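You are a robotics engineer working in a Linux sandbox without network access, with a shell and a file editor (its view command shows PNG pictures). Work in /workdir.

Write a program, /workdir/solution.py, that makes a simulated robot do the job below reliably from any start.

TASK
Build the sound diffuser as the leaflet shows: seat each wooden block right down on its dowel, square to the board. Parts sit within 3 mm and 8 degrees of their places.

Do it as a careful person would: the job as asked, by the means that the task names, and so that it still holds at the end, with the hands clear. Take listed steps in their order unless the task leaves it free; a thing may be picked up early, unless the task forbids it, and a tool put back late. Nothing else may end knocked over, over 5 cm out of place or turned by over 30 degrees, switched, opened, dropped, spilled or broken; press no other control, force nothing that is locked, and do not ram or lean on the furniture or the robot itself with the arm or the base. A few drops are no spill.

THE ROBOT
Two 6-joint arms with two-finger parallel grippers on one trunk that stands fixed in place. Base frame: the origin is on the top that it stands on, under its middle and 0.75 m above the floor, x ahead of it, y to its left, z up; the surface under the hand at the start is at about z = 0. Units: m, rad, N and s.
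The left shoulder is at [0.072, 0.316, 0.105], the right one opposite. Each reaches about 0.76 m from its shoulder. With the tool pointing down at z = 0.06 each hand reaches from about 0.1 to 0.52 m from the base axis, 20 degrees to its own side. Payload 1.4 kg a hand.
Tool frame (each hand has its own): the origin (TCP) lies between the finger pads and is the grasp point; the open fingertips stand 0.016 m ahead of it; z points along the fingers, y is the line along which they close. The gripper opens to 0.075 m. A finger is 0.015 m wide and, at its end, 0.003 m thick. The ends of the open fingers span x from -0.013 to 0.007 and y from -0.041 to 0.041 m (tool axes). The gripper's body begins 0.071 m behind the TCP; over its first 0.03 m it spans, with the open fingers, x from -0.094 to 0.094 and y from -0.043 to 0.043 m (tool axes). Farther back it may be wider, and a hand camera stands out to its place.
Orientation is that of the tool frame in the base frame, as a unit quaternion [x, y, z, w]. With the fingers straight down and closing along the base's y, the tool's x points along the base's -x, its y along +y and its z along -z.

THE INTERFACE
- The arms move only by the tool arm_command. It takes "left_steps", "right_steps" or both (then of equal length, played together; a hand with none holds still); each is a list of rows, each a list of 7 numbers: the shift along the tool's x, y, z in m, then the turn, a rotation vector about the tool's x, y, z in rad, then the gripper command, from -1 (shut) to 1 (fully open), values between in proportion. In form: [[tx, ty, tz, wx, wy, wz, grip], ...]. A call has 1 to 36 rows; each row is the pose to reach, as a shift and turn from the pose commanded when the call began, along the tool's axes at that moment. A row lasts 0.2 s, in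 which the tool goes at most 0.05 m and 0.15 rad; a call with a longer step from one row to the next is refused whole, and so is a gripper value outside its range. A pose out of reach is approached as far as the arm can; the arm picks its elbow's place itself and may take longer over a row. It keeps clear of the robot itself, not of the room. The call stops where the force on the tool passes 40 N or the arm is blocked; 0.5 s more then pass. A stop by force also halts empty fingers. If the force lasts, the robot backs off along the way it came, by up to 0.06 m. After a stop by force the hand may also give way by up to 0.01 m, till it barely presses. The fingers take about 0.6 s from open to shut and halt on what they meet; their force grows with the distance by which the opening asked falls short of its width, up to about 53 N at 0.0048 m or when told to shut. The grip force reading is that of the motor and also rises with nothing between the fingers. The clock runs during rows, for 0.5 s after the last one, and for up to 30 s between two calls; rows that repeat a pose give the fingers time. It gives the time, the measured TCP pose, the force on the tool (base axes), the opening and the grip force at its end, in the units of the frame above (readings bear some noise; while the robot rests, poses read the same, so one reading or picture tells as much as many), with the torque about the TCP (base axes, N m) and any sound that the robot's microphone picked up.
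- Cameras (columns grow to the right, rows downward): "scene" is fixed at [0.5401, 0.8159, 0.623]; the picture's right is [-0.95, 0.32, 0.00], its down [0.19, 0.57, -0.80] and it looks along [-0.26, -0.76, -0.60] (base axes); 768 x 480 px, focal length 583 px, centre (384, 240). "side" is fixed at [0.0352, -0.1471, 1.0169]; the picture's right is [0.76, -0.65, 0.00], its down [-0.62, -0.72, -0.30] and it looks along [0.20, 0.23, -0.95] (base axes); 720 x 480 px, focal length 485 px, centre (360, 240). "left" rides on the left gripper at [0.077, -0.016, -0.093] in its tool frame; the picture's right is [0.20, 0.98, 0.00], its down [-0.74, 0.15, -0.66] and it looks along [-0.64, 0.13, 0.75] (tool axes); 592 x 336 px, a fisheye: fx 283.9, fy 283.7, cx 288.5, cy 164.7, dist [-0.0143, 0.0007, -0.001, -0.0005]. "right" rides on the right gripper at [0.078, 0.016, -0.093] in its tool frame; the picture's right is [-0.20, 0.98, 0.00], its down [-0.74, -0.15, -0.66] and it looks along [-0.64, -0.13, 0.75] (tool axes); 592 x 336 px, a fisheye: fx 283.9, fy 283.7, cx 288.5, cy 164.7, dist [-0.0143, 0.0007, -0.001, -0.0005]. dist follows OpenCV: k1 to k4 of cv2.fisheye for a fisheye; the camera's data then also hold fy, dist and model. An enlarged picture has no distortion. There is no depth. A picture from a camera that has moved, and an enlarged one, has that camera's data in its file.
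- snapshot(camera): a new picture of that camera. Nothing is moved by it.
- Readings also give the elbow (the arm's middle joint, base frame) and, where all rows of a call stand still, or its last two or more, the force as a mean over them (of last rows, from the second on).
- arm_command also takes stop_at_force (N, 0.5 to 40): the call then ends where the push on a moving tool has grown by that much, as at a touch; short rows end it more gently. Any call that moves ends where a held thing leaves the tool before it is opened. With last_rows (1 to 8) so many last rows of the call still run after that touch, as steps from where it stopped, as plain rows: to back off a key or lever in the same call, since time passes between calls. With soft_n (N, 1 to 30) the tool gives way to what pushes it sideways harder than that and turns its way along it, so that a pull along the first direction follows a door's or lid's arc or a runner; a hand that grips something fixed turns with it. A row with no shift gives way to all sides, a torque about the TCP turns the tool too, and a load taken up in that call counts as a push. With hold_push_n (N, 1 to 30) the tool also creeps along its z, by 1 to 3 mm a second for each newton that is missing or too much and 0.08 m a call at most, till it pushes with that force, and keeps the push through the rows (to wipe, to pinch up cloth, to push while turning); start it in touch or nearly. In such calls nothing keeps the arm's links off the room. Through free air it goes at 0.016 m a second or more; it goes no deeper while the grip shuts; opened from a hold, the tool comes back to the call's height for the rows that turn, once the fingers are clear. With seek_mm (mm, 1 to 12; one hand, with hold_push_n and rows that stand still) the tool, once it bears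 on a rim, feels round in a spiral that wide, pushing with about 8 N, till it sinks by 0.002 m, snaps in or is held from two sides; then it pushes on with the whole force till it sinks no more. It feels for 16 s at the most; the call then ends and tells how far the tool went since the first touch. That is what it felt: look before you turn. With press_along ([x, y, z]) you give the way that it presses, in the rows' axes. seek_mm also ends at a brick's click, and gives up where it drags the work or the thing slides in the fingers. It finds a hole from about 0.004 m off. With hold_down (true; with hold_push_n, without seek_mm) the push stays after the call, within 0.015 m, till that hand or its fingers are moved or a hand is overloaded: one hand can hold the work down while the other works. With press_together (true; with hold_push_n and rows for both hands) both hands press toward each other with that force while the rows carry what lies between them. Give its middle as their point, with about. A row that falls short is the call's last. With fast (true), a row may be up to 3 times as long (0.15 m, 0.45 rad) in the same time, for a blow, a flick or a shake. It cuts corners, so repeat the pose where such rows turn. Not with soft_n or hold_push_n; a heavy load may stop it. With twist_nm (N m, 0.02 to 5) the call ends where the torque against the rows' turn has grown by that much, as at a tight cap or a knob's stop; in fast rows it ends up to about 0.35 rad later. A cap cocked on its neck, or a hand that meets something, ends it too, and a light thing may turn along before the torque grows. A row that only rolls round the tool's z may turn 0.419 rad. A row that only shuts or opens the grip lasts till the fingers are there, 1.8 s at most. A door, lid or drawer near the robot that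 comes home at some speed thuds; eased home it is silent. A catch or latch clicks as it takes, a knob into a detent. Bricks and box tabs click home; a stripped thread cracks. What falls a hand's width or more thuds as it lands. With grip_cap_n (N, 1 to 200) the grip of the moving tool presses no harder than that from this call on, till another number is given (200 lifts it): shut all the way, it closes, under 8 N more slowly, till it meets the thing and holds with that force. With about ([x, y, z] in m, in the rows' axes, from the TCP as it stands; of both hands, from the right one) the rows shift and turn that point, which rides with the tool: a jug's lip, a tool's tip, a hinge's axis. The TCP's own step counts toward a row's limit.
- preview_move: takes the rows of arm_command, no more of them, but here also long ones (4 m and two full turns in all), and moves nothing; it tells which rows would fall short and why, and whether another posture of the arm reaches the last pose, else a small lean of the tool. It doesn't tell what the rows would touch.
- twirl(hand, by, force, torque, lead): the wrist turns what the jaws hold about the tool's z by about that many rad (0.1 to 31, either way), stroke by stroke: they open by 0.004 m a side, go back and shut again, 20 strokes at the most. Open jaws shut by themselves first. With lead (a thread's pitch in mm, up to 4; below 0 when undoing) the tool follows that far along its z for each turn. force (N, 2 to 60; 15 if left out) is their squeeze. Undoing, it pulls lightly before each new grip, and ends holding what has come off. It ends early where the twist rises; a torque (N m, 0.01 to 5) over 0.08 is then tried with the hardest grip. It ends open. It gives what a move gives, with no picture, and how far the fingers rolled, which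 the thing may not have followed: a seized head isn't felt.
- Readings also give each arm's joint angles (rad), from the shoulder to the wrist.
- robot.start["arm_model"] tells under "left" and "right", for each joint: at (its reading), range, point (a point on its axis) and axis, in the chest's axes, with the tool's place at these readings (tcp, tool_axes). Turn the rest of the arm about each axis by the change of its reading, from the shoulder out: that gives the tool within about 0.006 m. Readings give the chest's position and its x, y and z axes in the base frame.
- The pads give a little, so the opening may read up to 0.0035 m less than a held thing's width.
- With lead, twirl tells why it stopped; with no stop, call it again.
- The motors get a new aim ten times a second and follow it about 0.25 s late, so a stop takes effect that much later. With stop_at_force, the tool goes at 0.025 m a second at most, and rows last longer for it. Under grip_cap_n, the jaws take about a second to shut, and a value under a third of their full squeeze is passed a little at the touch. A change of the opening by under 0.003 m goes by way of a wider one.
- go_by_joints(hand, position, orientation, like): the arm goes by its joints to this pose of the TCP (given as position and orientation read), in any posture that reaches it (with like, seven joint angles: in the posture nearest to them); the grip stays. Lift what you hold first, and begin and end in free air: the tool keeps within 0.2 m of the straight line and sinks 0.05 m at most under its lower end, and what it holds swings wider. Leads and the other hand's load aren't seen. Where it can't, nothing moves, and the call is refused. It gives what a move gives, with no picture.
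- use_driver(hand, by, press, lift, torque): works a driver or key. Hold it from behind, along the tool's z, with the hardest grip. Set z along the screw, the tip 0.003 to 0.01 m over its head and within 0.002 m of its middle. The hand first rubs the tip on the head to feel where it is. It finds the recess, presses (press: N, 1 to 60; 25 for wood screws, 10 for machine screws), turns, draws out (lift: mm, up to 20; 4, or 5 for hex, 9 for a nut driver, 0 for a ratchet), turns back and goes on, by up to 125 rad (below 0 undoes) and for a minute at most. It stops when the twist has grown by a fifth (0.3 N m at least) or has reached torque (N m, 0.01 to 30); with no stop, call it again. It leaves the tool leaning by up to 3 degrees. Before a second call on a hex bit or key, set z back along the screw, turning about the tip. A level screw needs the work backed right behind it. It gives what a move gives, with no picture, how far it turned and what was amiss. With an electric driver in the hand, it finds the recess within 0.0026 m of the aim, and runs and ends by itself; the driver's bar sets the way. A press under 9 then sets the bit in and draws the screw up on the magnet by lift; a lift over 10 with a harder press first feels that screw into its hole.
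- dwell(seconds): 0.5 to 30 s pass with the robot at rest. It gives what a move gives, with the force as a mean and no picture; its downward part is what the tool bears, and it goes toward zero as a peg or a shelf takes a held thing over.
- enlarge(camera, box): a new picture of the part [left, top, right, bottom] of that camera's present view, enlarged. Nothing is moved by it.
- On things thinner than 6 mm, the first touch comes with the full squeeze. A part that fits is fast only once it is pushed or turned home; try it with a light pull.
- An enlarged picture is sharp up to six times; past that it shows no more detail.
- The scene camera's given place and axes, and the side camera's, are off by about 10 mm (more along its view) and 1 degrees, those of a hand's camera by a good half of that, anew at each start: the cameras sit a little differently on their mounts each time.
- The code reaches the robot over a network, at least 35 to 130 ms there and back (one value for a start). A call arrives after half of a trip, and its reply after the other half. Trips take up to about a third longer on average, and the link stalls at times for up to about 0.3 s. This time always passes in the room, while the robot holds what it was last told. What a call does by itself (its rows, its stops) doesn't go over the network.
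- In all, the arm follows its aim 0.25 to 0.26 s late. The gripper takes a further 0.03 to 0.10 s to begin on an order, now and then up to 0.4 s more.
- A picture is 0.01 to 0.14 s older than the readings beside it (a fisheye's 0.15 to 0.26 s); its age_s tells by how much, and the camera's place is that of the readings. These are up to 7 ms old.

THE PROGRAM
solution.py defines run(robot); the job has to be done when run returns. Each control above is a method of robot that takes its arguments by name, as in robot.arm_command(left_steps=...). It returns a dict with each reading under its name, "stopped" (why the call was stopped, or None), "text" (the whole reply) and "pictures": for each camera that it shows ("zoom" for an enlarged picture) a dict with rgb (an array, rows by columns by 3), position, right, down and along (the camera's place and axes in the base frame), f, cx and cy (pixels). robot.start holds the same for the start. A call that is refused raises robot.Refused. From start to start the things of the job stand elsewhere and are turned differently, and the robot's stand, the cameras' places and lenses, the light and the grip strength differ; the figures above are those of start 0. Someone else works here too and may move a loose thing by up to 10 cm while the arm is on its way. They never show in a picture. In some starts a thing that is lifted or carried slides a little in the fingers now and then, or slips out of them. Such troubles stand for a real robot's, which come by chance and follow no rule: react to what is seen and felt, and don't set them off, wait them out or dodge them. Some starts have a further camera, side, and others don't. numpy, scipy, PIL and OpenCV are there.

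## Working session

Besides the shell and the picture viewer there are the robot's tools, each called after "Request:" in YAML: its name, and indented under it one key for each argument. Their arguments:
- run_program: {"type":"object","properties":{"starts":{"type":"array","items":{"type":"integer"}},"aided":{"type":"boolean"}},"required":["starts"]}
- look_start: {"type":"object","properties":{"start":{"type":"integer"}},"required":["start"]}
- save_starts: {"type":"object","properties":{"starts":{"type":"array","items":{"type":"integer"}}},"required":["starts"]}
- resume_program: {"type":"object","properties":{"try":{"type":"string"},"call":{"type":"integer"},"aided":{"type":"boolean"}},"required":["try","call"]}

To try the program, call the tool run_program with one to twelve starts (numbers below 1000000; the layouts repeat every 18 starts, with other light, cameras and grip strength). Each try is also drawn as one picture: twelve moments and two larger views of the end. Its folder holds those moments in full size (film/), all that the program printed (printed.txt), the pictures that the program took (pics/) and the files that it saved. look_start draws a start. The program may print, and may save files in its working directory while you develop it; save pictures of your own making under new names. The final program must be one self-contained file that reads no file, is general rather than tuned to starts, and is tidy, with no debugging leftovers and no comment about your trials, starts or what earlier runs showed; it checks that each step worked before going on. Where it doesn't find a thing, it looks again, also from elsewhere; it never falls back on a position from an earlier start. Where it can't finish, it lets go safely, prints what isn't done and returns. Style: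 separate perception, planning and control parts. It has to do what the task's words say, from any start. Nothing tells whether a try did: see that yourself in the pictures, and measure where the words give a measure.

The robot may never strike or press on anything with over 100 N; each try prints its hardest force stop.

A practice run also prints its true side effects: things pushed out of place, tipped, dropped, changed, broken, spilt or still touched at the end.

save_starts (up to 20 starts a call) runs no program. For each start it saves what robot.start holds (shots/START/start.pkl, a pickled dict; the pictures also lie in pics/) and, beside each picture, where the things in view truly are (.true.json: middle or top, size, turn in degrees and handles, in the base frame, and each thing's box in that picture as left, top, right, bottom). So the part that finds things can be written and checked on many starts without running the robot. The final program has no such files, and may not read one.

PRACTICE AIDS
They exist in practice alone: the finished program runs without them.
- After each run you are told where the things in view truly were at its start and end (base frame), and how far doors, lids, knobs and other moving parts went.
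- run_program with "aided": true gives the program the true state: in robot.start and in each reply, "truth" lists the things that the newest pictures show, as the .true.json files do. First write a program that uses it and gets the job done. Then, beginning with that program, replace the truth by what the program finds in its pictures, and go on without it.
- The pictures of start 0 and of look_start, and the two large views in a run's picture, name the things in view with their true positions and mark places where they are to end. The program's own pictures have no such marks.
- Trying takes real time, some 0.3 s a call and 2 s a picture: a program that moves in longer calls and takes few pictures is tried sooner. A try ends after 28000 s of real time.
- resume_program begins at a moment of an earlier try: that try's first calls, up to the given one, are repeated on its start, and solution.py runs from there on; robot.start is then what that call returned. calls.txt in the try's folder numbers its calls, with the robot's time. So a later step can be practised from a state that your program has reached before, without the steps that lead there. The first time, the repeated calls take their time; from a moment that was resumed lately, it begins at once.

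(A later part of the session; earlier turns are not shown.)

```bash
cd /workdir; cat parts/40_planning.py dev/debug.py tmp/shorts.py
```

```text
# ======================================================================================
# Planning: grips, ways through the room, and places to look from
# ======================================================================================

PAD = np.array([-0.001, 0.0, 0.007])  # the middle of what the pads touch, in the tool frame
PAD_DEPTH = 0.009  # so far below a block's top the fingertips stay over the next shorter kind
TILTS = np.radians([-30, -20, -10, 0, 10, 18, 26, 34, 41, 47])
FINGERS_DOWN = np.diag([-1.0, 1.0, -1.0])
QUARTERS = frame(turn(np.outer(np.arange(4) * np.pi / 2, UP)))
OPEN, AJAR = 0.058, 0.049
HOVER, LIFT = 0.05, 0.025
TURRET = np.array([0.045, 0.045, 0.07])  # half the size of a box round an arm's foot
DOWEL_CLEAR = DOWEL_TOP - BOARD_TOP + 0.005  # so far above its seat a block passes over the dowel


def pointing(position, heading, tilt):
    """The tool with its fingers down, then tilted so that their tips lead in the heading's direction."""
    return frame(turn(UP * heading) @ turn([0, -tilt, 0]) @ FINGERS_DOWN, position)


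def grips_on(block):
    """The tool's poses in the block's frame, by attitude and quarter turn: from above for a block that
    stands, else from all round with the camera to either side."""
    if block.stands:
        tools = [pointing(UP * (block.length / 2 - PAD_DEPTH), 0, tilt) for tilt in TILTS]
    else:
        inner = block.half - 0.011
        tools = [pointing(np.zeros(3), 0, tilt) @ upright(np.zeros(3), roll)
                 for tilt in np.linspace(0, np.pi, 25) for roll in (0, np.pi)]
        if block.length < WIDTH:  # by its two ends as well
            tools += [frame(turn([np.pi / 2, 0, 0])) @ tool for tool in tools[:24]]
        tools = [shifted(tool, np.clip(-0.1 * tool[:3, 2], -inner, inner)) for tool in tools]
    return QUARTERS @ np.array(tools)[:, None] @ frame(position=-PAD)


def backed(tool, distance):
    return tool @ upright(-UP * distance)


def crowding(clearance, wanted):
    return (np.maximum(wanted - clearance, 0) / wanted) ** 2


class Space:
    """The room as one arm finds it, with a given opening and load."""

    def __init__(self, room, arm, opening, load=None, grip=None, without=(), other_balls=()):
        self.room, self.arm = room, arm
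        self.shape = gripper_balls(opening, SIDES[arm.side])
        if load is not None:
            skin = carry(inverse(grip), box_skin(load.half))
            self.shape = np.vstack([self.shape, np.column_stack([skin, np.zeros(len(skin))])])
        self.turrets = [(upright([*each.linkage.base, TURRET[2]]), TURRET) for each in (arm, arm.other)]
        self.boxes = room.boxes(*without) + self.turrets
        self.boxes += [(upright(ball[:3]), np.full(3, 0.8 * ball[3])) for ball in other_balls if ball[3] > 0.025]

    def clearances(self, angles):
        """For each posture: the gap to the known things and the table, and the gap to what is known less
        well, which is the clutter and how near the robot lets the gripper come to its upper arm and the turrets."""
        tools, joints, _ = self.arm.linkage.forward(angles)
        upper_arm = balls_along(joints[:, 1], joints[:, 2], 8, 0.063)[:, :, None]
        bulk = self.shape[self.shape[:, 3] > 0.012]
        own_gaps = np.linalg.norm(carry(tools, bulk[:, :3])[:, None] - upper_arm[..., :3], axis=3)
        own_gaps -= bulk[:, 3] + upper_arm[..., 3]
        tools = nudged(tools, self.arm.calibration.error(angles))
        forearm = balls_along(joints[:, 2], joints[:, 3], 5, 0.045)
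        points = np.concatenate([carry(tools, self.shape[:, :3]), forearm[..., :3]], 1)
        radii = np.broadcast_to(np.r_[self.shape[:, 3], forearm[0, :, 3]], points.shape[:2])
        gaps = np.minimum(points[..., 2] - radii, 0.04)
        for pose, half in self.boxes:
            reach = np.abs(pose[:3, :3]) @ half + 0.04
            near = np.ones(gaps.shape, bool)
            for axis in range(3):
                near &= np.abs(points[..., axis] - pose[axis, 3]) < reach[axis] + radii
            if near.any():
                gaps[near] = np.minimum(gaps[near], box_distance(pose, half, points[near]) - radii[near])
        vague = np.min([box_distance(*box, points) - 0.02 for box in self.turrets]
                       + [self.room.vague_distance(points)], axis=0)
        return gaps.min(1), np.minimum((vague - radii).min(1), own_gaps.min((1, 2)))

    def postures(self, tools):
        return self.arm.linkage.solve(self.arm.calibration.read(tools))

    def strain(self, tools, wanted=0.012, least=0.001):
        """How unwelcome each pose of the tool is; infinite where it cannot be taken."""
        angles = self.postures(tools.reshape(-1, 4, 4))
        slack = self.arm.linkage.slack(angles)
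        strain = np.full(len(angles), np.inf)
        able = slack > 0.03
        if able.any():
            gap, clutter_gap = self.clearances(angles[able])
            strain[able] = np.where(gap < least, np.inf, 2 * crowding(slack[able], 0.15) + 2 * crowding(gap, wanted)
                                    + np.minimum(crowding(clutter_gap, 0.015), 6))
        blame = np.zeros(len(angles))
        for mishap in self.arm.mishaps:
            twists = twist_between(mishap, tools.reshape(-1, 4, 4)) / np.repeat([0.03, 0.4], 3)
            blame += np.exp(-(twists ** 2).sum(1))
        return np.where(blame > self.arm.patience, np.inf, strain + 3 * blame).reshape(tools.shape[:-2])

    def toll(self, start, end, length, least):
        gap, clutter_gap = self.clearances(start + np.outer(np.linspace(0, 1, int(length / 0.012) + 3), end - start))
        if gap.min() < least:
            return np.inf
        return length * (25 * crowding(gap, 0.022).mean() + 6 * crowding(clutter_gap, 0.02).mean())

    def waypoints(self, ends):
        """Free postures above the two ends of a way, and some all round."""
        chance = np.random.default_rng(0)
        found = []
        for tool in nudged(self.arm.linkage.forward(ends)[0], self.arm.calibration.error(ends)):
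            outward = unit(np.r_[tool[:2, 3] - self.arm.linkage.base, 0])
            twists = [np.r_[UP * rise, np.cross(outward, UP) * tilt]
                      for rise in (0.03, 0.06, 0.09, 0.12, 0.15) for tilt in (0, 0.25, 0.5)]
            twists += [np.r_[chance.uniform([-0.07, -0.07, 0.01], [0.07, 0.07, 0.16]),
                             np.cross(outward, UP) * chance.uniform(0, 0.6)] for _ in range(16)]
            found.append(self.postures(nudged(tool, np.array(twists))))
        found.append(self.postures(np.array([
            pointing([*self.arm.linkage.base + out * np.array([np.cos(way), np.sin(way)]), height], way, 0.65)
            for way in np.arange(-1.6, 1.7, 0.4) for out, height in ((0.24, 0.27), (0.36, 0.25))])))
        found = np.vstack(found)
        found = found[self.arm.linkage.slack(found) > 0.04]
        return found[self.clearances(found)[0] > 0.008]

    def routes(self, start, goal):
        """Lists of postures that lead from one to the other, straight in the joints between them, best first."""
        ends = np.array([start, goal])
        least = min(0.005, self.clearances(ends)[0].min() - 0.001)
        nodes = np.vstack([ends, self.waypoints(ends)])
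        lengths = np.linalg.norm((nodes[:, None] - nodes) * [0.35, 0.35, 0.3, 0.2, 0.15, 0.1], axis=2)
        costs, tried = 1.3 * lengths + 0.08, np.zeros(lengths.shape, bool)
        for attempt in range(400):
            usable = np.where(tried | (attempt % 80 < 79), costs, np.inf)
            totals, previous = dijkstra(usable, indices=1, return_predecessors=True)
            if np.isinf(totals[0]):
                continue
            path = [0]
            while path[-1] != 1:
                path.append(previous[path[-1]])
            untried = [(a, b) for a, b in zip(path, path[1:]) if not tried[a, b]]
            if not untried:
                yield nodes[path]
                costs[path[:-1], path[1:]] = costs[path[1:], path[:-1]] = np.inf
                costs[path[1:-1]] += 1
            for a, b in untried:
                tried[a, b] = tried[b, a] = True
                costs[a, b] = costs[b, a] = lengths[a, b] + 0.05 + self.toll(nodes[a], nodes[b], lengths[a, b], least)


def high_postures(arm):
    """A spread of postures well above the table, on the arm's own side, with the camera looking down."""
    linkage = arm.linkage
    angles = np.random.default_rng(0).uniform(*(linkage.limits + [0.12, -0.12]).T, (60000, 6))
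    tools = np.concatenate([linkage.forward(some)[0] for some in np.array_split(angles, 12)])
    x, y, z = tools[:, :3, 3].T
    out = np.linalg.norm(tools[:, :2, 3] - linkage.base, axis=1)
    return angles[(x > 0.14) & (x < 0.42) & (y * SIDES[arm.side] > 0) & (out > 0.16) & (out < 0.4) & (z > 0.18)
                  & (z < 0.33) & (tools[:, 2, 2] < -0.35) & ((tools @ arm.mount)[:, 2, 2] < -0.3)
                  & (linkage.slack(angles) > 0.1) & (np.abs(angles[:, 0]) < 1.7)]


def viewpoints(room, arm, points, count):
    """Postures from which the hand's camera together sees the points best."""
    need = np.ones(len(points))
    gap, clutter_gap = Space(room, arm, OPEN).clearances(arm.lookouts)
    angles = arm.lookouts[(gap > 0.035) & (clutter_gap > 0.03)]
    cameras = nudged(arm.linkage.forward(angles)[0], arm.calibration.error(angles)) @ arm.mount
    local = carry(inverse(cameras), points)
    distance = np.linalg.norm(local, axis=2)
    steep = (cameras[:, None, 2, 3] - points[:, 2]) / distance
    worth = arm.blank.shows(arm.blank.pixels(local), 20) * steep * np.minimum(0.33 / distance, 1)
    worth *= np.exp(-0.04 * np.linalg.norm(angles - arm.angles, axis=1))[:, None]
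    chosen = []
    for _ in range(min(count, len(angles))):
        best = (worth @ need).argmax()
        chosen.append(angles[best])
        need *= 1 - 0.75 * worth[best]
        worth[np.linalg.norm(cameras[:, :3, 3] - cameras[best, :3, 3], axis=1) < 0.05] = 0
    return chosen


# ---------------------------------------------------------------- development hooks
import os, pickle, time, traceback
np.set_printoptions(precision=1, suppress=True, linewidth=220)
class D:
    out = None; n = 0; pics = 0; rec = []; job = None; dir = '.'; draw = True; t = 0; truth = None
def log(*a):
    print(f'[{D.n} {D.t:.0f}s]', *a, file=D.out, flush=True)
def mm(tw): return np.r_[tw[:3] * 1000, np.degrees(tw[3:])]
def overlay(view, edges, k=2):
    im = (255 * (view.rgb[..., ::-1] / 255) ** .6).astype(np.uint8)
    im[view.masked] = im[view.masked] * .75 + np.array([40, 0, 0])
    im = cv2.resize(im, None, fx=k, fy=k, interpolation=cv2.INTER_CUBIC)
    for px, ok in edges:
        for p, o in zip(px, ok):
            cv2.circle(im, tuple(np.rint(((p + .5) * k - .5) * 8).astype(int).tolist()), 9, (0, 255, 0) if o else (255, 0, 255), -1, cv2.LINE_AA, 3)
    return im
def marks(e):
    if not len(e.owner): return np.zeros((0, 2)), []
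    e.search(3); _, g, w = e.misses(1.3)
    return e.seen()[1], (abs(g) < 1.3) & (w > 0)
def save(view, tag):
    if not D.draw: return
    room = D.job.room
    es = getattr(view, 'marks', []) + ([marks(Edges(view, room.bodies()))] if room.board else [])
    im = overlay(view, es, 2 if view.fisheye is not None else 1.5)
    cv2.putText(im, tag, (5, 20), 0, .7, (0, 255, 255), 2)
    cv2.imwrite(f'{D.dir}/dbg/{tag}.jpg', im)
class Recorder:
    def __init__(s, robot): s.robot = robot; s.start = robot.start; s.Refused = robot.Refused
    def __getattr__(s, name):
        def call(**k):
            r = getattr(s.robot, name)(**k); D.n += 1; D.t = r.get('time', D.t); D.truth = r.get('truth', D.truth)
            D.rec.append((name, k, r)); watch()
            if name == 'preview_move' and 'short' in r['text']: log('   preview', r['text'][:260])
            if name == 'arm_command':
                h = 'left' if 'left_steps' in k else 'right'; rows = k[h + '_steps']
                o = {a: b for a, b in k.items() if 'steps' not in a}
                if r['stopped'] or VERBOSE:
                    log('   cmd', h[0], len(rows), mm(np.array(rows[-1][:6])), o, 'F', np.array(r[h + '_force']), 'w %.1f' % (1000 * r[h + '_grip_width']), r['stopped'] or '', *[l for l in r['text'].split('\n') if 'sound' in l.lower() or 'heard' in l.lower()])
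            return r
        return call
VERBOSE = False
def wrap(cls, name, after=None, before=None):
    f = getattr(cls, name)
    def g(self, *a, **k):
        c = before(self, *a, **k) if before else None
        r = f(self, *a, **k)
        if after: after(self, r, c, *a, **k)
        return r
    setattr(cls, name, g)
def where(b):
    p = inverse(D.job.room.board.pose) @ b.pose; f = carry(p, -UP * b.length / 2)
    c = min(CELLS, key=lambda c: norm(CELLS[c] - f[:2]))
    ang = np.degrees([p[0, 2], p[1, 2], off_square(yaw_of(p))])
    if norm(CELLS[c] - f[:2]) < .025: return f'{b.kind}@{c} {(f - [*CELLS[c], BOARD_TOP]) * 1000} {ang}'
    return f'{b.kind} {b.foot * 1000} {ang}'
def after_look(eyes, r, c, arm, *a, **k):
    save(D.view, f'{D.n:03d}')
    log('look', arm.side[0], 'ok' if r is not None else 'UNLOCATED', 'moved', mm(twist_between(c, arm.pose)), where(arm.held) if arm.held else '', 'lost:' + str([b.kind for b in eyes.room.blocks if b.lost]) if any(b.lost for b in eyes.room.blocks) else '')
def after_load(eyes, r, c, arm, view):
    b = arm.held
    m = view.masked; view.masked = c[1]
    view.marks = [marks(Edges(view, [b], eyes.room.bodies()))]; view.masked = m
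    log('   load', r, len(view.marks[0][1]), '%.2f' % np.mean(view.marks[0][1]) if len(view.marks[0][1]) else '', 'change', mm(twist_between(inverse(c[0]), inverse(arm.grip))), 'vs plan', mm(twist_between(inverse(D.move.grip), inverse(arm.grip))))
def keep_view(eyes, r, c, *a): D.view = r
def keep_job(job, r, c, *a): D.job = job
wrap(Job, '__init__', keep_job)
wrap(Eyes, 'hand_view', keep_view)
wrap(Eyes, 'look', after_look, lambda eyes, arm, *a, **k: arm.pose)
wrap(Eyes, 'measure_load', after_load, lambda eyes, arm, view: (arm.grip, view.masked.copy()))
def before_take(job, m):
    D.move = m; log('=== TAKE', m.arm.side, where(m.block), 'tilt %.0f' % np.degrees(np.arccos(-m.grip[2, 2])), '' if m.block.stands else 'FALLEN z %s goal z %s' % (m.block.pose[:3, 2].round(2).tolist(), m.goal[:3, 2].round(2).tolist()), 'to', m.cell or m.goal[:2, 3] * 1000, 'strain %.1f' % m.strain, 'heading %.0f' % np.degrees(yaw_of(m.goal @ m.grip @ frame(FINGERS_DOWN))))
wrap(Job, 'take', None, before_take)
wrap(Job, 'seat', lambda job, r, c, m: log('--- SEATED', where(m.block)), lambda job, m: log('--- seat', [x * 1000 for x in way_in(job.room, m.block, m.cell) or []]))
def after_in(eyes, r, c, fixed, hand):
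    for i, v in enumerate([v for _, v in fixed] + [v for _, _, v in hand]): save(v, f's{D.n:03d}_{i:02d}')
    room = eyes.room
    log('board', room.board.pose[:3, 3] * 1000, 'yaw %.2f' % np.degrees(yaw_of(room.board.pose)), 'blocks', len(room.blocks), 'missing', room.missing(), 'fixed', list(eyes.corrections))
    for arm in eyes.arms: log(arm.side, 'mount', (arm.mount - inverse(frame(Rotation.from_quat(D.start[arm.side + '_orientation']).as_matrix(), D.start[arm.side + '_position'])) @ View(arm.first_picture).given)[:3, 3] * 1000, 'joints', np.degrees(arm.calibration.causes[:10]), 'base', arm.calibration.causes[10:13] * 1000, 'tool', arm.calibration.causes[16:19] * 1000)
    h = (room.clutter.field <= 0).sum(2)[::-1, ::-1]
    im = cv2.cvtColor(cv2.resize((h * 16).clip(0, 255).astype(np.uint8), None, fx=8, fy=8, interpolation=cv2.INTER_NEAREST), cv2.COLOR_GRAY2BGR)
    for b in room.bodies():
        p = carry(b.pose, box_corners(b.half))[:, :2]
        cv2.polylines(im, [cv2.convexHull(np.column_stack([(WORK_AREA[3] - .005 - p[:, 1]) * 800, (WORK_AREA[1] - .005 - p[:, 0]) * 800]).astype(np.int32))], True, (0, 200, 0))
    cv2.imwrite(f'{D.dir}/dbg/clutter.jpg', im)
wrap(Eyes, 'take_in', after_in)
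def print(*a, **k):
    if 'file' in k: return __import__('builtins').print(*a, **k)
    log('!!!', *a); __import__('builtins').print(D.n, *a)
def watch():
    for t in D.truth or []:
        if 'centre' not in t: continue
        key = t['name']; c = np.array(t['centre']); known = D.places.setdefault(key, [])
        held = [a for a in D.job.arms if a.held is not None and norm(a.pose[:3, 3] - c) < .1] if D.job else []
        if 'wooden' in key and not held and all(norm(c - k) > .003 for k in known) and D.job and D.job.room.board and not any(norm(b.pose[:3, 3] - c) < .02 for b in (D.job.room.blocks if D.job else [])):
            known.append(c); log('   truth', key, c * 1000, 'yaw', t.get('yaw'), 'tilt', t.get('tilt'))
D.places = {}
_run = run
def run(robot):
    os.makedirs(D.dir + '/dbg', exist_ok=True); D.out = open(D.dir + '/log.txt', 'w'); D.start = robot.start
    t = time.time()
    try:
        _run(Recorder(robot))
    except Exception:
        log(traceback.format_exc()); print(traceback.format_exc()[-300:])
    finally:
        if D.job and D.job.room.board:
            for b in D.job.room.blocks: log('END', where(b), 'LOST' * b.lost)
        log('real time', round(time.time() - t), 'cpu', round(time.process_time()))
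        if D.dir == '.': pickle.dump((robot.start, D.rec), open('rec.pkl', 'wb'))
D.loads = []
def dump_load(eyes, arm, view):
    held = arm.held; board = eyes.room.board.pose
    truth = [t for t in D.truth or [] if t['name'].startswith(held.kind + ' wooden')]
    D.loads.append(dict(n=D.n, side=arm.side, kind=held.kind, mount=arm.mount, opening=arm.opening, first=arm.first_grip, grip=arm.grip, plan=D.move.grip, board=board, truth=truth, tone=eyes.tones[arm.side], fresh=D.fresh, blocks=[(b.kind, b.pose) for b in eyes.room.blocks]))
    D.fresh = False
def after_look2(eyes, r, c, arm, *a, **k):
    if D.loads and D.loads[-1]['n'] == D.n: D.loads[-1].update(pose=D.view.pose, after=arm.grip, located=r is not None)
def fresh(*a): D.fresh = True
wrap(Eyes, 'measure_load', None, dump_load); wrap(Eyes, 'look', after_look2); wrap(Job, 'take', None, fresh)
_run2 = run
def run(robot):
    try: _run2(robot)
    finally: pickle.dump(D.loads, open(D.dir + '/loads.pkl', 'wb'))

D.fallen = []
def slim(v):
    return dict(picture=v.picture, pose=v.pose, masked=np.packbits(v.masked), tone=v.tone)
_classify = classify
def classify(view, table):
    view.tone = table; _classify(view, table)
_find_strayed = find_strayed
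def find_strayed(views, kind, known, area):
    t = time.process_time(); b = _find_strayed(views, kind, known, area)
    log('find_strayed', kind, len(views), 'views', '%.0fs' % (time.process_time() - t), b and (b.pose[:3, 3] * 1000, b.pose[:3, 2].round(2).tolist(), 'rests', b.rests, [round(credit(v, b, known), 2) for v in views], [round(float(hole_evidence(v, b, known)), 2) for v in views]))
    pickle.dump(dict(views=[slim(v) for v in views], kind=kind, board=known[0].pose, blocks=[(k.kind, k.pose) for k in known[1:]], area=area, found=b and b.pose, truth=[x for x in D.truth or [] if x['name'].startswith(kind + ' w')]), open(f'{D.dir}/fallen{D.n:03d}.pkl', 'wb'))
    for i, v in enumerate(views):
        v.marks = [marks(Edges(v, [b], known))] if b else []
        save(v, f'f{D.n:03d}_{i}')
    return b
wrap(Job, 'inspect', lambda job, r, c: [log('INSPECTED', where(b)) for b in job.room.blocks if b in job.room.crooked()])
wrap(Job, 'sweep', None, lambda job: log('SWEEP', job.room.missing()))
wrap(Room, 'check_way_up', lambda room, r, c, v, b: log('   way up', b.kind, '%.2f' % b.way_up, 'FLIPPED') if c[:3, 2] @ b.pose[:3, 2] < 0 else None, lambda room, v, b: b.pose)

_follow = Arm.follow
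D.chance = None; D.drops = 0; D.since = 0
def follow(arm, postures):
    if D.chance is None: D.chance = np.random.default_rng(int(abs(D.start['right_force'][0] * 10) + D.start['pictures']['scene']['rgb'].sum()))
    if arm.held is not None and D.move.cell is not None:
        D.since += 1
        if D.drops < 6:
            D.since = 0; D.drops += 1
            _play = arm.play
            def play(poses, **o):
                del arm.play
                k = int(len(poses) * D.chance.uniform(.75, 1.0)); held = arm.held
                arm.play(poses[:max(k - 3, 1)])
                tilt = D.chance.uniform(-.3, .3); last = poses[max(k - 4, 0):k]
                last = np.array([p @ frame(turn([0, tilt * (i + 1) / len(last), 0])) for i, p in enumerate(last)])
                if held.length > .04 and arm.pose[2, 3] - held.length < .05 or arm.pose[2, 3] < .08: last = poses[max(k - 4, 0):k]
                rows = arm.rows(arm.read, last); r = rows[arm.side + '_steps']
                r[-1][6] = r[max(len(r) - 2, 0)][6] = .35; r += [r[-1][:6] + [.35]] * 2 + [r[-1][:6] + [-1]] * 4
                arm.readings.update(arm.robot.arm_command(**rows, fast=True))
                log('@@@ DROPPED', held.kind, 'from', arm.pose[:3, 3] * 1000, 'tilt %.0f' % np.degrees(tilt))
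                raise Setback('injected drop')
            arm.play = play
    _follow(arm, postures)
Arm.follow = follow

_eyes_init = Eyes.__init__
def eyes_init(eyes, robot, room, arms):
    _eyes_init(eyes, robot, room, arms)
    if int(robot.start['pictures']['scene']['rgb'].sum()) % 2:
        eyes.fixed.pop('side', None); print('side camera hidden')
Eyes.__init__ = eyes_init

_taking = Chooser.taking
D.forced = 0
def taking(ch, arm, block, pose, *without):
    s = _taking(ch, arm, block, pose, *without)
    if len(s) > 50 and D.forced < D.drops and D.drops % 2: s[:50] += 20
    return s
Chooser.taking = taking
_carry_out = Job.carry_out
def carry_out(job, move):
    if not move.block.stands: D.forced = D.drops; log('@@@ closing', move.grip[:3, 1])
    _carry_out(job, move)
Job.carry_out = carry_out
_next = Chooser.next_move
def next_move(ch, kind):
    if kind != 'short': ch.room.open_cells = lambda kind: []; return None
    return _next(ch, kind)
Chooser.next_move = next_move
```

```bash
cd /workdir; grep -n "DROPPED\|find_strayed\|SWEEP\|TAKE\|!!!\|@@@" runs/026_start31/log.txt | sed 's/np.float64//g' | cut -c1-200 | head -90
```

```text
4:[55 109s] === TAKE left short [ 61.  135.9  -0. ] [ 0. -0.  1.] tilt 26  to (1, 1) strain 1.0 heading 1
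7:[63 156s] !!! the left hand did not get to the short block: out of reach
8:[64 158s] === TAKE right short [  74.4 -171.     0. ] [  0.    0.  -20.2] tilt 26  to (1, 1) strain 4.3 heading 1
13:[72 171s] !!! there is no free way for the right arm
14:[72 171s] === TAKE right short [ 59.9 135.8   0. ] [-0. -0.  1.] tilt 10  to (2, 2) strain 1.7 heading 1
15:[76 184s] !!! the right arm was stopped on its way: out of reach
16:[78 186s] === TAKE left short [ 59.9 135.8   0. ] [-0. -0.  1.] tilt 10  to (2, 2) strain 1.7 heading -89
19:[88 209s] !!! the left hand did not get to the short block: out of reach
20:[89 211s] === TAKE right short [155.2 105.6  -0. ] [ -0.    0.  -30.9] tilt 18  to (2, 2) strain 0.1 heading 1
28:[106 242s] @@@ DROPPED short from [282.9  16.8  84. ] tilt -11
29:[106 242s] !!! injected drop
35:[126 275s] find_strayed short 5 views 12s (array([261.2,  27. ,  42. ]), [0.17, -0.54, 0.82], 'rests', np.False_, [(0.59), (0.7), (0.31), (0.7), (0.3)], [0.47, 0.0, 0.0, 0.86, 0.0])
36:[126 275s] @@@ closing [0. 1. 0.]
37:[126 275s] === TAKE left short@(3, 1) [  0.6 -10.2  11.7] [  9.4 -31.4  16.2] tilt 38 FALLEN z [0.17, -0.54, 0.82] goal z [0.0, 0.0, 1.0] to [ 320. -190.] strain 20.3 heading -60
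47:[147 323s] === TAKE right short [ 320.5 -192.3   -0. ] [-0.  0. 29.] tilt 10  to (2, 2) strain 0.5 heading 1
55:[165 363s] @@@ DROPPED short from [298.    1.   85.5] tilt -8
56:[165 363s] !!! injected drop
62:[185 393s] find_strayed short 5 views 12s (array([301.5, -13.9,  41.8]), [-0.06, 0.57, -0.82], 'rests', np.False_, [(0.57), (0.56), (0.7), (0.66), (0.57)], [0.0, 0.0, 0.0, -0.87, 0.0])
64:[185 393s] @@@ closing [-1.  0.  0.]
65:[185 393s] === TAKE right short@(2, 2) [ 0.4 -9.8 11.5] [  2.6 -32.8   5.1] tilt 15 FALLEN z [0.06, -0.57, 0.82] goal z [0.0, 0.0, 1.0] to [140. -50.] strain 0.1 heading 30
75:[207 442s] === TAKE left short [138.3 -52.1  -0. ] [-0.  -0.  28.9] tilt 18  to (2, 2) strain 0.1 heading -89
83:[225 475s] @@@ DROPPED short from [300.4   5.1  80.4] tilt 6
84:[225 475s] !!! injected drop
90:[243 499s] find_strayed short 6 views 13s (array([272.3,  -4.8,  40. ]), [-0.41, 0.05, 0.91], 'rests', np.False_, [(0.54), (0.68), (0.66), (0.7), (0.7), (0.5)], [0.0, 0.61, 0.54, 0.55, 1.0, 0.96])
91:[243 499s] @@@ closing [-1.  0.  0.]
92:[243 499s] === TAKE right short@(2, 2) [-21.9  -9.7   8.3] [-23.3   3.3  -7.9] tilt 8 FALLEN z [-0.41, 0.05, 0.91] goal z [0.0, 0.0, 1.0] to [140.  10.] strain 20.3 heading -30
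103:[267 562s] === TAKE left short [  74.9 -170.7    0. ] [  0.    0.  -19.5] tilt 26  to (1, 1) strain 3.8 heading 1
112:[286 602s] @@@ DROPPED short from [336.6  47.3  80.1] tilt -5
113:[286 602s] !!! injected drop
119:[305 624s] find_strayed short 6 views 13s (array([327. ,  45.9,  42.4]), [0.63, 0.03, -0.78], 'rests', np.False_, [(0.3), (0.55), (0.66), (0.51), (0.68), -0.0], [-1.0, -0.53, -0.51, -0.67, -1.0, 0
121:[305 624s] @@@ closing [ 0. -1.  0.]
122:[305 624s] === TAKE right short@(1, 1) [-4.6 -0.5 12.8] [-36.2  -0.8  -0.1] tilt 15 FALLEN z [-0.63, -0.03, 0.78] goal z [0.0, 0.0, 1.0] to [160. -70.] strain 0.2 heading 30
132:[326 674s] === TAKE right short [140.2   8.6  -0. ] [ -0.   -0.  -30.8] tilt 18  to (1, 1) strain 0.1 heading 1
140:[339 693s] @@@ DROPPED short from [328.6  46.7  82.6] tilt 7
141:[339 693s] !!! injected drop
147:[360 724s] find_strayed short 5 views 11s None
152:[376 764s] find_strayed short 8 views 21s None
157:[398 840s] find_strayed short 5 views 12s (array([468.8, 158.2,  26. ]), [-0.06, 0.99, 0.13], 'rests', np.False_, [(0.46), -0.0, (0.21), (0.37), -0.0], [0.0, 0.0, 0.0, 0.0, 0.0])
158:[398 840s] @@@ closing [-0.  0.  1.]
159:[398 840s] === TAKE left short [469.7 143.3  23.9] [-2.2 56.7 -1.6] tilt 90 FALLEN z [-0.06, 0.99, 0.13] goal z [-0.5, 0.87, 0.0] to [400. 350.] strain 12.7 heading 30
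161:[402 864s] !!! the short block is not where it was
166:[422 903s] find_strayed short 6 views 13s None
171:[438 949s] find_strayed short 9 views 22s None
176:[457 1006s] find_strayed short 5 views 13s None
181:[476 1058s] find_strayed short 8 views 23s None
182:[476 1058s] SWEEP ['short']
188:[499 1126s] find_strayed short 6 views 13s (array([465.3, 158.4,  31.1]), [-0.16, 0.96, 0.21], 'rests', np.False_, [(0.51), -0.0, -0.0, (0.34), (0.27), -0.0], [0.0, 0.0, 0.0, 0.0, 0.0, 0.0])
189:[499 1126s] @@@ closing [ 1. -0.  0.]
190:[499 1126s] === TAKE right short [467.7 143.9  27.9] [-8.  55.4  1.7] tilt 105 FALLEN z [-0.16, 0.96, 0.21] goal z [0.0, 1.0, 0.0] to [140.  30.] strain 12.4 heading 90
192:[504 1156s] !!! the short block is not where it was
197:[524 1187s] find_strayed short 5 views 9s None
202:[542 1236s] find_strayed short 8 views 20s None
207:[560 1291s] find_strayed short 5 views 13s (array([465.3, 158.3,  29.6]), [-0.13, 0.98, 0.16], 'rests', np.False_, [(0.37), (0.17), (0.35), (0.28), -0.0], [0.0, 0.0, 0.0, 0.0, 0.0])
208:[560 1291s] @@@ closing [ 1. -0.  0.]
209:[560 1291s] === TAKE left short [467.2 143.6  27.2] [-6.3 56.2  1.3] tilt 82 FALLEN z [-0.13, 0.98, 0.16] goal z [0.0, 1.0, 0.0] to [140.  30.] strain 12.9 heading -90
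211:[564 1318s] !!! the short block is not where it was
216:[583 1352s] find_strayed short 6 views 13s None
221:[597 1386s] find_strayed short 9 views 21s None
226:[615 1437s] find_strayed short 5 views 12s None
231:[634 1487s] find_strayed short 8 views 19s None
232:[634 1487s] === TAKE right short [159.6 -69.3   0. ] [-0.  -0.  28.8] tilt 18  to (1, 1) strain 0.1 heading 1
241:[648 1534s] @@@ DROPPED short from [327.8  43.7  84.9] tilt -15
242:[648 1534s] !!! injected drop
248:[669 1565s] find_strayed short 5 views 11s None
253:[685 1604s] find_strayed short 8 views 21s (array([321.3,  21.7,  40.9]), [0.18, -0.42, -0.89], 'rests', np.False_, [(0.7), (0.55), (0.35), (0.38), (0.49), (0.45), (0.58), (0.09)], [-0.62, -0.53, 
255:[685 1604s] find_strayed short 8 views 20s None
256:[685 1604s] @@@ closing [ 0. -1.  0.]
257:[685 1604s] === TAKE left short@(1, 2) [-17.7  10.5   9.6] [-9.6 24.3 18.6] tilt 23 FALLEN z [-0.18, 0.42, 0.89] goal z [0.0, 0.0, 1.0] to [160. 150.] strain 0.7 heading -120
267:[707 1667s] === TAKE left short [ 60.9 135.8   0. ] [0.  0.  1.2] tilt 26  to (1, 1) strain 4.0 heading 1
269:[711 1674s] !!! the left hand did not get to the short block: out of reach
270:[711 1674s] === TAKE right short [159.8 151.2  -0. ] [  0.   -0.  -31.1] tilt 18  to (1, 1) strain 0.1 heading 1
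281:[733 1718s] !!! the short block met something on its way in
289:[746 1732s] === TAKE left short [139.    9.5  -0. ] [  0.    0.  -31.4] tilt 18  to (1, 1) strain 0.1 heading 1
300:[765 1771s] !!! the short block met something on its way in
307:[777 1789s] === TAKE right short [159.7 130.1  -0. ] [  0.    0.  -30.7] tilt 18  to (2, 2) strain 0.1 heading 91
318:[795 1826s] !!! the short block met something on its way in
329:[824 1862s] find_strayed short 6 views 15s None
330:[824 1862s] find_strayed longest 6 views 10s (array([ 397.8, -131.9,   52.5]), [-0.0, -0.0, 1.0], 'rests', True, [(0.09), (0.63), (0.45), (0.47), (0.6), -0.0], [0.0, 0.56, 0.48, 0.0, 0.96, 0.0])
331:[824 1862s] === TAKE left short [139.2   9.9  -0. ] [  0.    0.  -30.8] tilt 18  to (2, 2) strain 0.1 heading -89
373:[910 2005s] !!! the short block does not go onto its dowel
381:[923 2022s] === TAKE left short [134.5  -2.2  -0. ] [ 0.   0.  30.3] tilt 18  to (1, 1) strain 0.1 heading -89
411:[972 2079s] !!! the short block does not go onto its dowel
418:[984 2096s] === TAKE right short [158.8 130.   -0. ] [-0.  0. 29.] tilt 18  to (2, 2) strain 0.1 heading 1
445:[1026 2158s] !!! the short block does not go onto its dowel
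455:[1055 2200s] find_strayed short 6 views 15s None
456:[1055 2200s] find_strayed longest 6 views 10s (array([ 397.8, -133.7,   52.5]), [-0.0, -0.0, 1.0], 'rests', True, [(0.1), (0.22), (0.7), (0.64), (0.58), -0.0], [0.0, 0.0, 0.0, 0.0, 0.95, 0.0])
457:[1055 2200s] === TAKE right short [138.7   8.9  -0. ] [  0.   -0.  -30.7] tilt 18  to (1, 1) strain 0.1 heading 91
488:[1100 2284s] !!! the short block does not go onto its dowel
495:[1112 2300s] === TAKE left short [140.2  70.4   0. ] [-0.  -0.  -2.2] tilt 10  to (2, 2) strain 0.2 heading 1
522:[1153 2364s] !!! the short block does not go onto its dowel
```

```bash
cd /workdir; sed -n 1,20p runs/026_start31/log.txt | sed 's/np.float64//g' | cut -c1-330; sed -n 56,90p runs/026_start31/calls.txt | cut -c1-200; cat dev/show.py dev/lib.py | head -80
```

```text
[55 109s] board [320.6  25.6   0. ] yaw 1.01 blocks 13 missing [] fixed ['side', 'scene']
[55 109s] left mount [0.9 4.2 0.3] joints [-0.7  0.7 -0.6  0.3 -1.1 -3.7 -0.5 -0.1 -1.4  0.8] base [-3.6 -8.8 -3.2] tool [-0.3  0.   0.4]
[55 109s] right mount [ 7.5  0.6 -6.5] joints [ 0.4  0.2 -0.2 -2.6 -0.7  2.   0.2  0.2 -0.7 -2.1] base [ -5.  -12.6   0.6] tool [0.2 0.3 0.1]
[55 109s] === TAKE left short [ 61.  135.9  -0. ] [ 0. -0.  1.] tilt 26  to (1, 1) strain 1.0 heading 1
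[60 153s] look l ok moved [-0.3 -2.7 -0.6 -0.5 -0.1  0.3]  
[62 155s] look l ok moved [-0.1  0.1  0.  -0.  -0.  -0. ]  
[63 156s] !!! the left hand did not get to the short block: out of reach
[64 158s] === TAKE right short [  74.4 -171.     0. ] [  0.    0.  -20.2] tilt 26  to (1, 1) strain 4.3 heading 1
[69 171s]    preview right hand would fall short: row 30 (row 30: the arm would meet the robot's body; short by 0.004 m and 0.017 rad; no clear posture reaches the last pose from here; it does with the tool turned by [-0.209, -0.122, 0.087] rad about the base axes)
[70 171s]    preview right hand would fall short: row 30 (row 30: the arm would meet the robot's body; short by 0.005 m and 0.017 rad; no clear posture reaches the last pose from here; it does with the tool turned by [-0.209, -0.122, 0.087] rad about the base axes)
[71 171s]    preview right hand would fall short: row 30 (row 30: the arm would meet the robot's body; short by 0.008 m and 0.035 rad; no clear posture reaches the last pose from here; it does with the tool turned by [-0.209, -0.122, 0.087] rad about the base axes)
[72 171s]    preview right hand would fall short: row 30 (row 30: the arm would meet the robot's body; short by 0.007 m and 0.035 rad; no clear posture reaches the last pose from here; it does with the tool turned by [-0.209, -0.122, 0.087] rad about the base axes)
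[72 171s] !!! there is no free way for the right arm
[72 171s] === TAKE right short [ 59.9 135.8   0. ] [-0. -0.  1.] tilt 10  to (2, 2) strain 1.7 heading 1
[76 184s] !!! the right arm was stopped on its way: out of reach
[78 186s] === TAKE left short [ 59.9 135.8   0. ] [-0. -0.  1.] tilt 10  to (2, 2) strain 1.7 heading -89
[85 205s] look l ok moved [-0.6  0.9  0.2  0.2  0.3 -0. ]  
[87 207s] look l ok moved [-0.6 -0.3 -0.3  0.  -0.  -0.2]  
[88 209s] !!! the left hand did not get to the short block: out of reach
[89 211s] === TAKE right short [155.2 105.6  -0. ] [ -0.    0.  -30.9] tilt 18  to (2, 2) strain 0.1 heading 1
56 139.4 s preview_move
57 144.0 s arm_command
58 148.4 s arm_command
59 152.7 s arm_command
60 152.8 s snapshot
61 154.8 s arm_command
62 154.9 s snapshot
63 155.9 s arm_command
64 157.5 s arm_command
65 157.8 s preview_move
66 162.3 s arm_command
67 166.7 s arm_command
68 171.1 s arm_command
69 171.4 s preview_move
70 171.5 s preview_move
71 171.6 s preview_move
72 171.7 s preview_move
73 172.1 s preview_move
74 176.3 s arm_command
75 180.5 s arm_command
76 184.3 s arm_command
77 185.3 s arm_command
78 186.1 s arm_command
79 186.3 s preview_move
80 192.2 s arm_command
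81 198.0 s arm_command
82 198.1 s preview_move
83 201.6 s arm_command
84 205.0 s arm_command
85 205.1 s snapshot
86 207.2 s arm_command
87 207.3 s snapshot
88 209.0 s arm_command
89 210.6 s arm_command
90 210.9 s preview_move
import sys,cv2,glob,numpy as np
# show.py RUN tag tag ... [-n cols] [-s scale] [-c x0,y0,x1,y1]
a=sys.argv[1:]; o={'-n':2,'-s':.75,'-c':None}
for k in list(o):
    if k in a: i=a.index(k); o[k]=a[i+1]; del a[i:i+2]
ims=[]; run=None
for t in a:
    if 'start' in t or '/' in t: run=t if '/' in t else 'runs/'+t; continue
    for f in sorted(glob.glob(f'/workdir/{run}/dbg/{t}.jpg')):
        im=cv2.imread(f)
        if o['-c']: x0,y0,x1,y1=map(int,o['-c'].split(',')); im=im[y0:y1,x0:x1].copy(); cv2.putText(im,t,(5,20),0,.7,(0,255,255),2)
        ims.append(im)
n=int(o['-n']); h=max(i.shape[0] for i in ims); w=max(i.shape[1] for i in ims)
out=np.zeros((-(-len(ims)//n)*h,n*w,3),np.uint8)
for k,i in enumerate(ims): out[k//n*h:k//n*h+i.shape[0],k%n*w:k%n*w+i.shape[1]]=i
s=float(o['-s']); cv2.imwrite('/workdir/tmp/a.png',cv2.resize(out,None,fx=s,fy=s,interpolation=cv2.INTER_AREA)); print(len(ims))
import glob,sys,pickle,json,os,time
_src=''.join(open(f).read() for f in sorted(glob.glob('/workdir/parts/*.py')))
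open('/workdir/tmp/_all.py','w').write(_src)
exec(compile(_src,'/workdir/tmp/_all.py','exec'))
np.set_printoptions(precision=3,suppress=True,linewidth=200)
YB=[.18,-.02,-.02,.08,.08,.08,.08,.18,.13,.13,.08,.08,.08,.03,.08,-.12,.08,-.02]
def truth_of(n):
    i=n%18; seen={}
    for c in ['side','scene','left','right']:
        for t in json.load(open(f'/workdir/shots/{i}/pics/000_{c}.true.json'))['things']:
            if 'wooden' in t['name']: seen[tuple(t['centre'])]=t
    bl=[Block(t['name'].split()[0],upright([*t['centre'][:2],t['size'][2]/2],np.radians(t['yaw']))) for t in seen.values()]
    return Board(upright([.32 if i==13 else .37,YB[i],0])),bl
def draw(view,edges,k=1,gamma=.7):
    im=(255*(view.rgb[...,::-1]/255)**gamma).astype(np.uint8)
    im=cv2.resize(im,None,fx=k,fy=k,interpolation=cv2.INTER_CUBIC)
    for e in (edges if isinstance(edges,list) else [edges]):
        if not len(e.owner): continue
        px=e.seen()[1]
        ok=np.ones(len(px),bool)
        if hasattr(e,'found'):
            _,g,w=e.misses(1.3); ok=(abs(g)<1.3)&(w>0)
        for p,o in zip(px,ok): cv2.circle(im,tuple(np.rint(((p+.5)*k-.5)*8).astype(int).tolist()),8,(0,255,0) if o else (255,0,255),-1,cv2.LINE_AA,3)
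    return im
def sheet(ims,n,path='/workdir/tmp/a.png',size=None):
    h=max(i.shape[0] for i in ims); w=max(i.shape[1] for i in ims)
    out=np.zeros((-(-len(ims)//n)*h,n*w,3),np.uint8)
    for k,i in enumerate(ims): out[k//n*h:k//n*h+i.shape[0],k%n*w:k%n*w+i.shape[1]]=i
    if size: out=cv2.resize(out,None,fx=size,fy=size,interpolation=cv2.INTER_AREA)
    cv2.imwrite(path,out)
```

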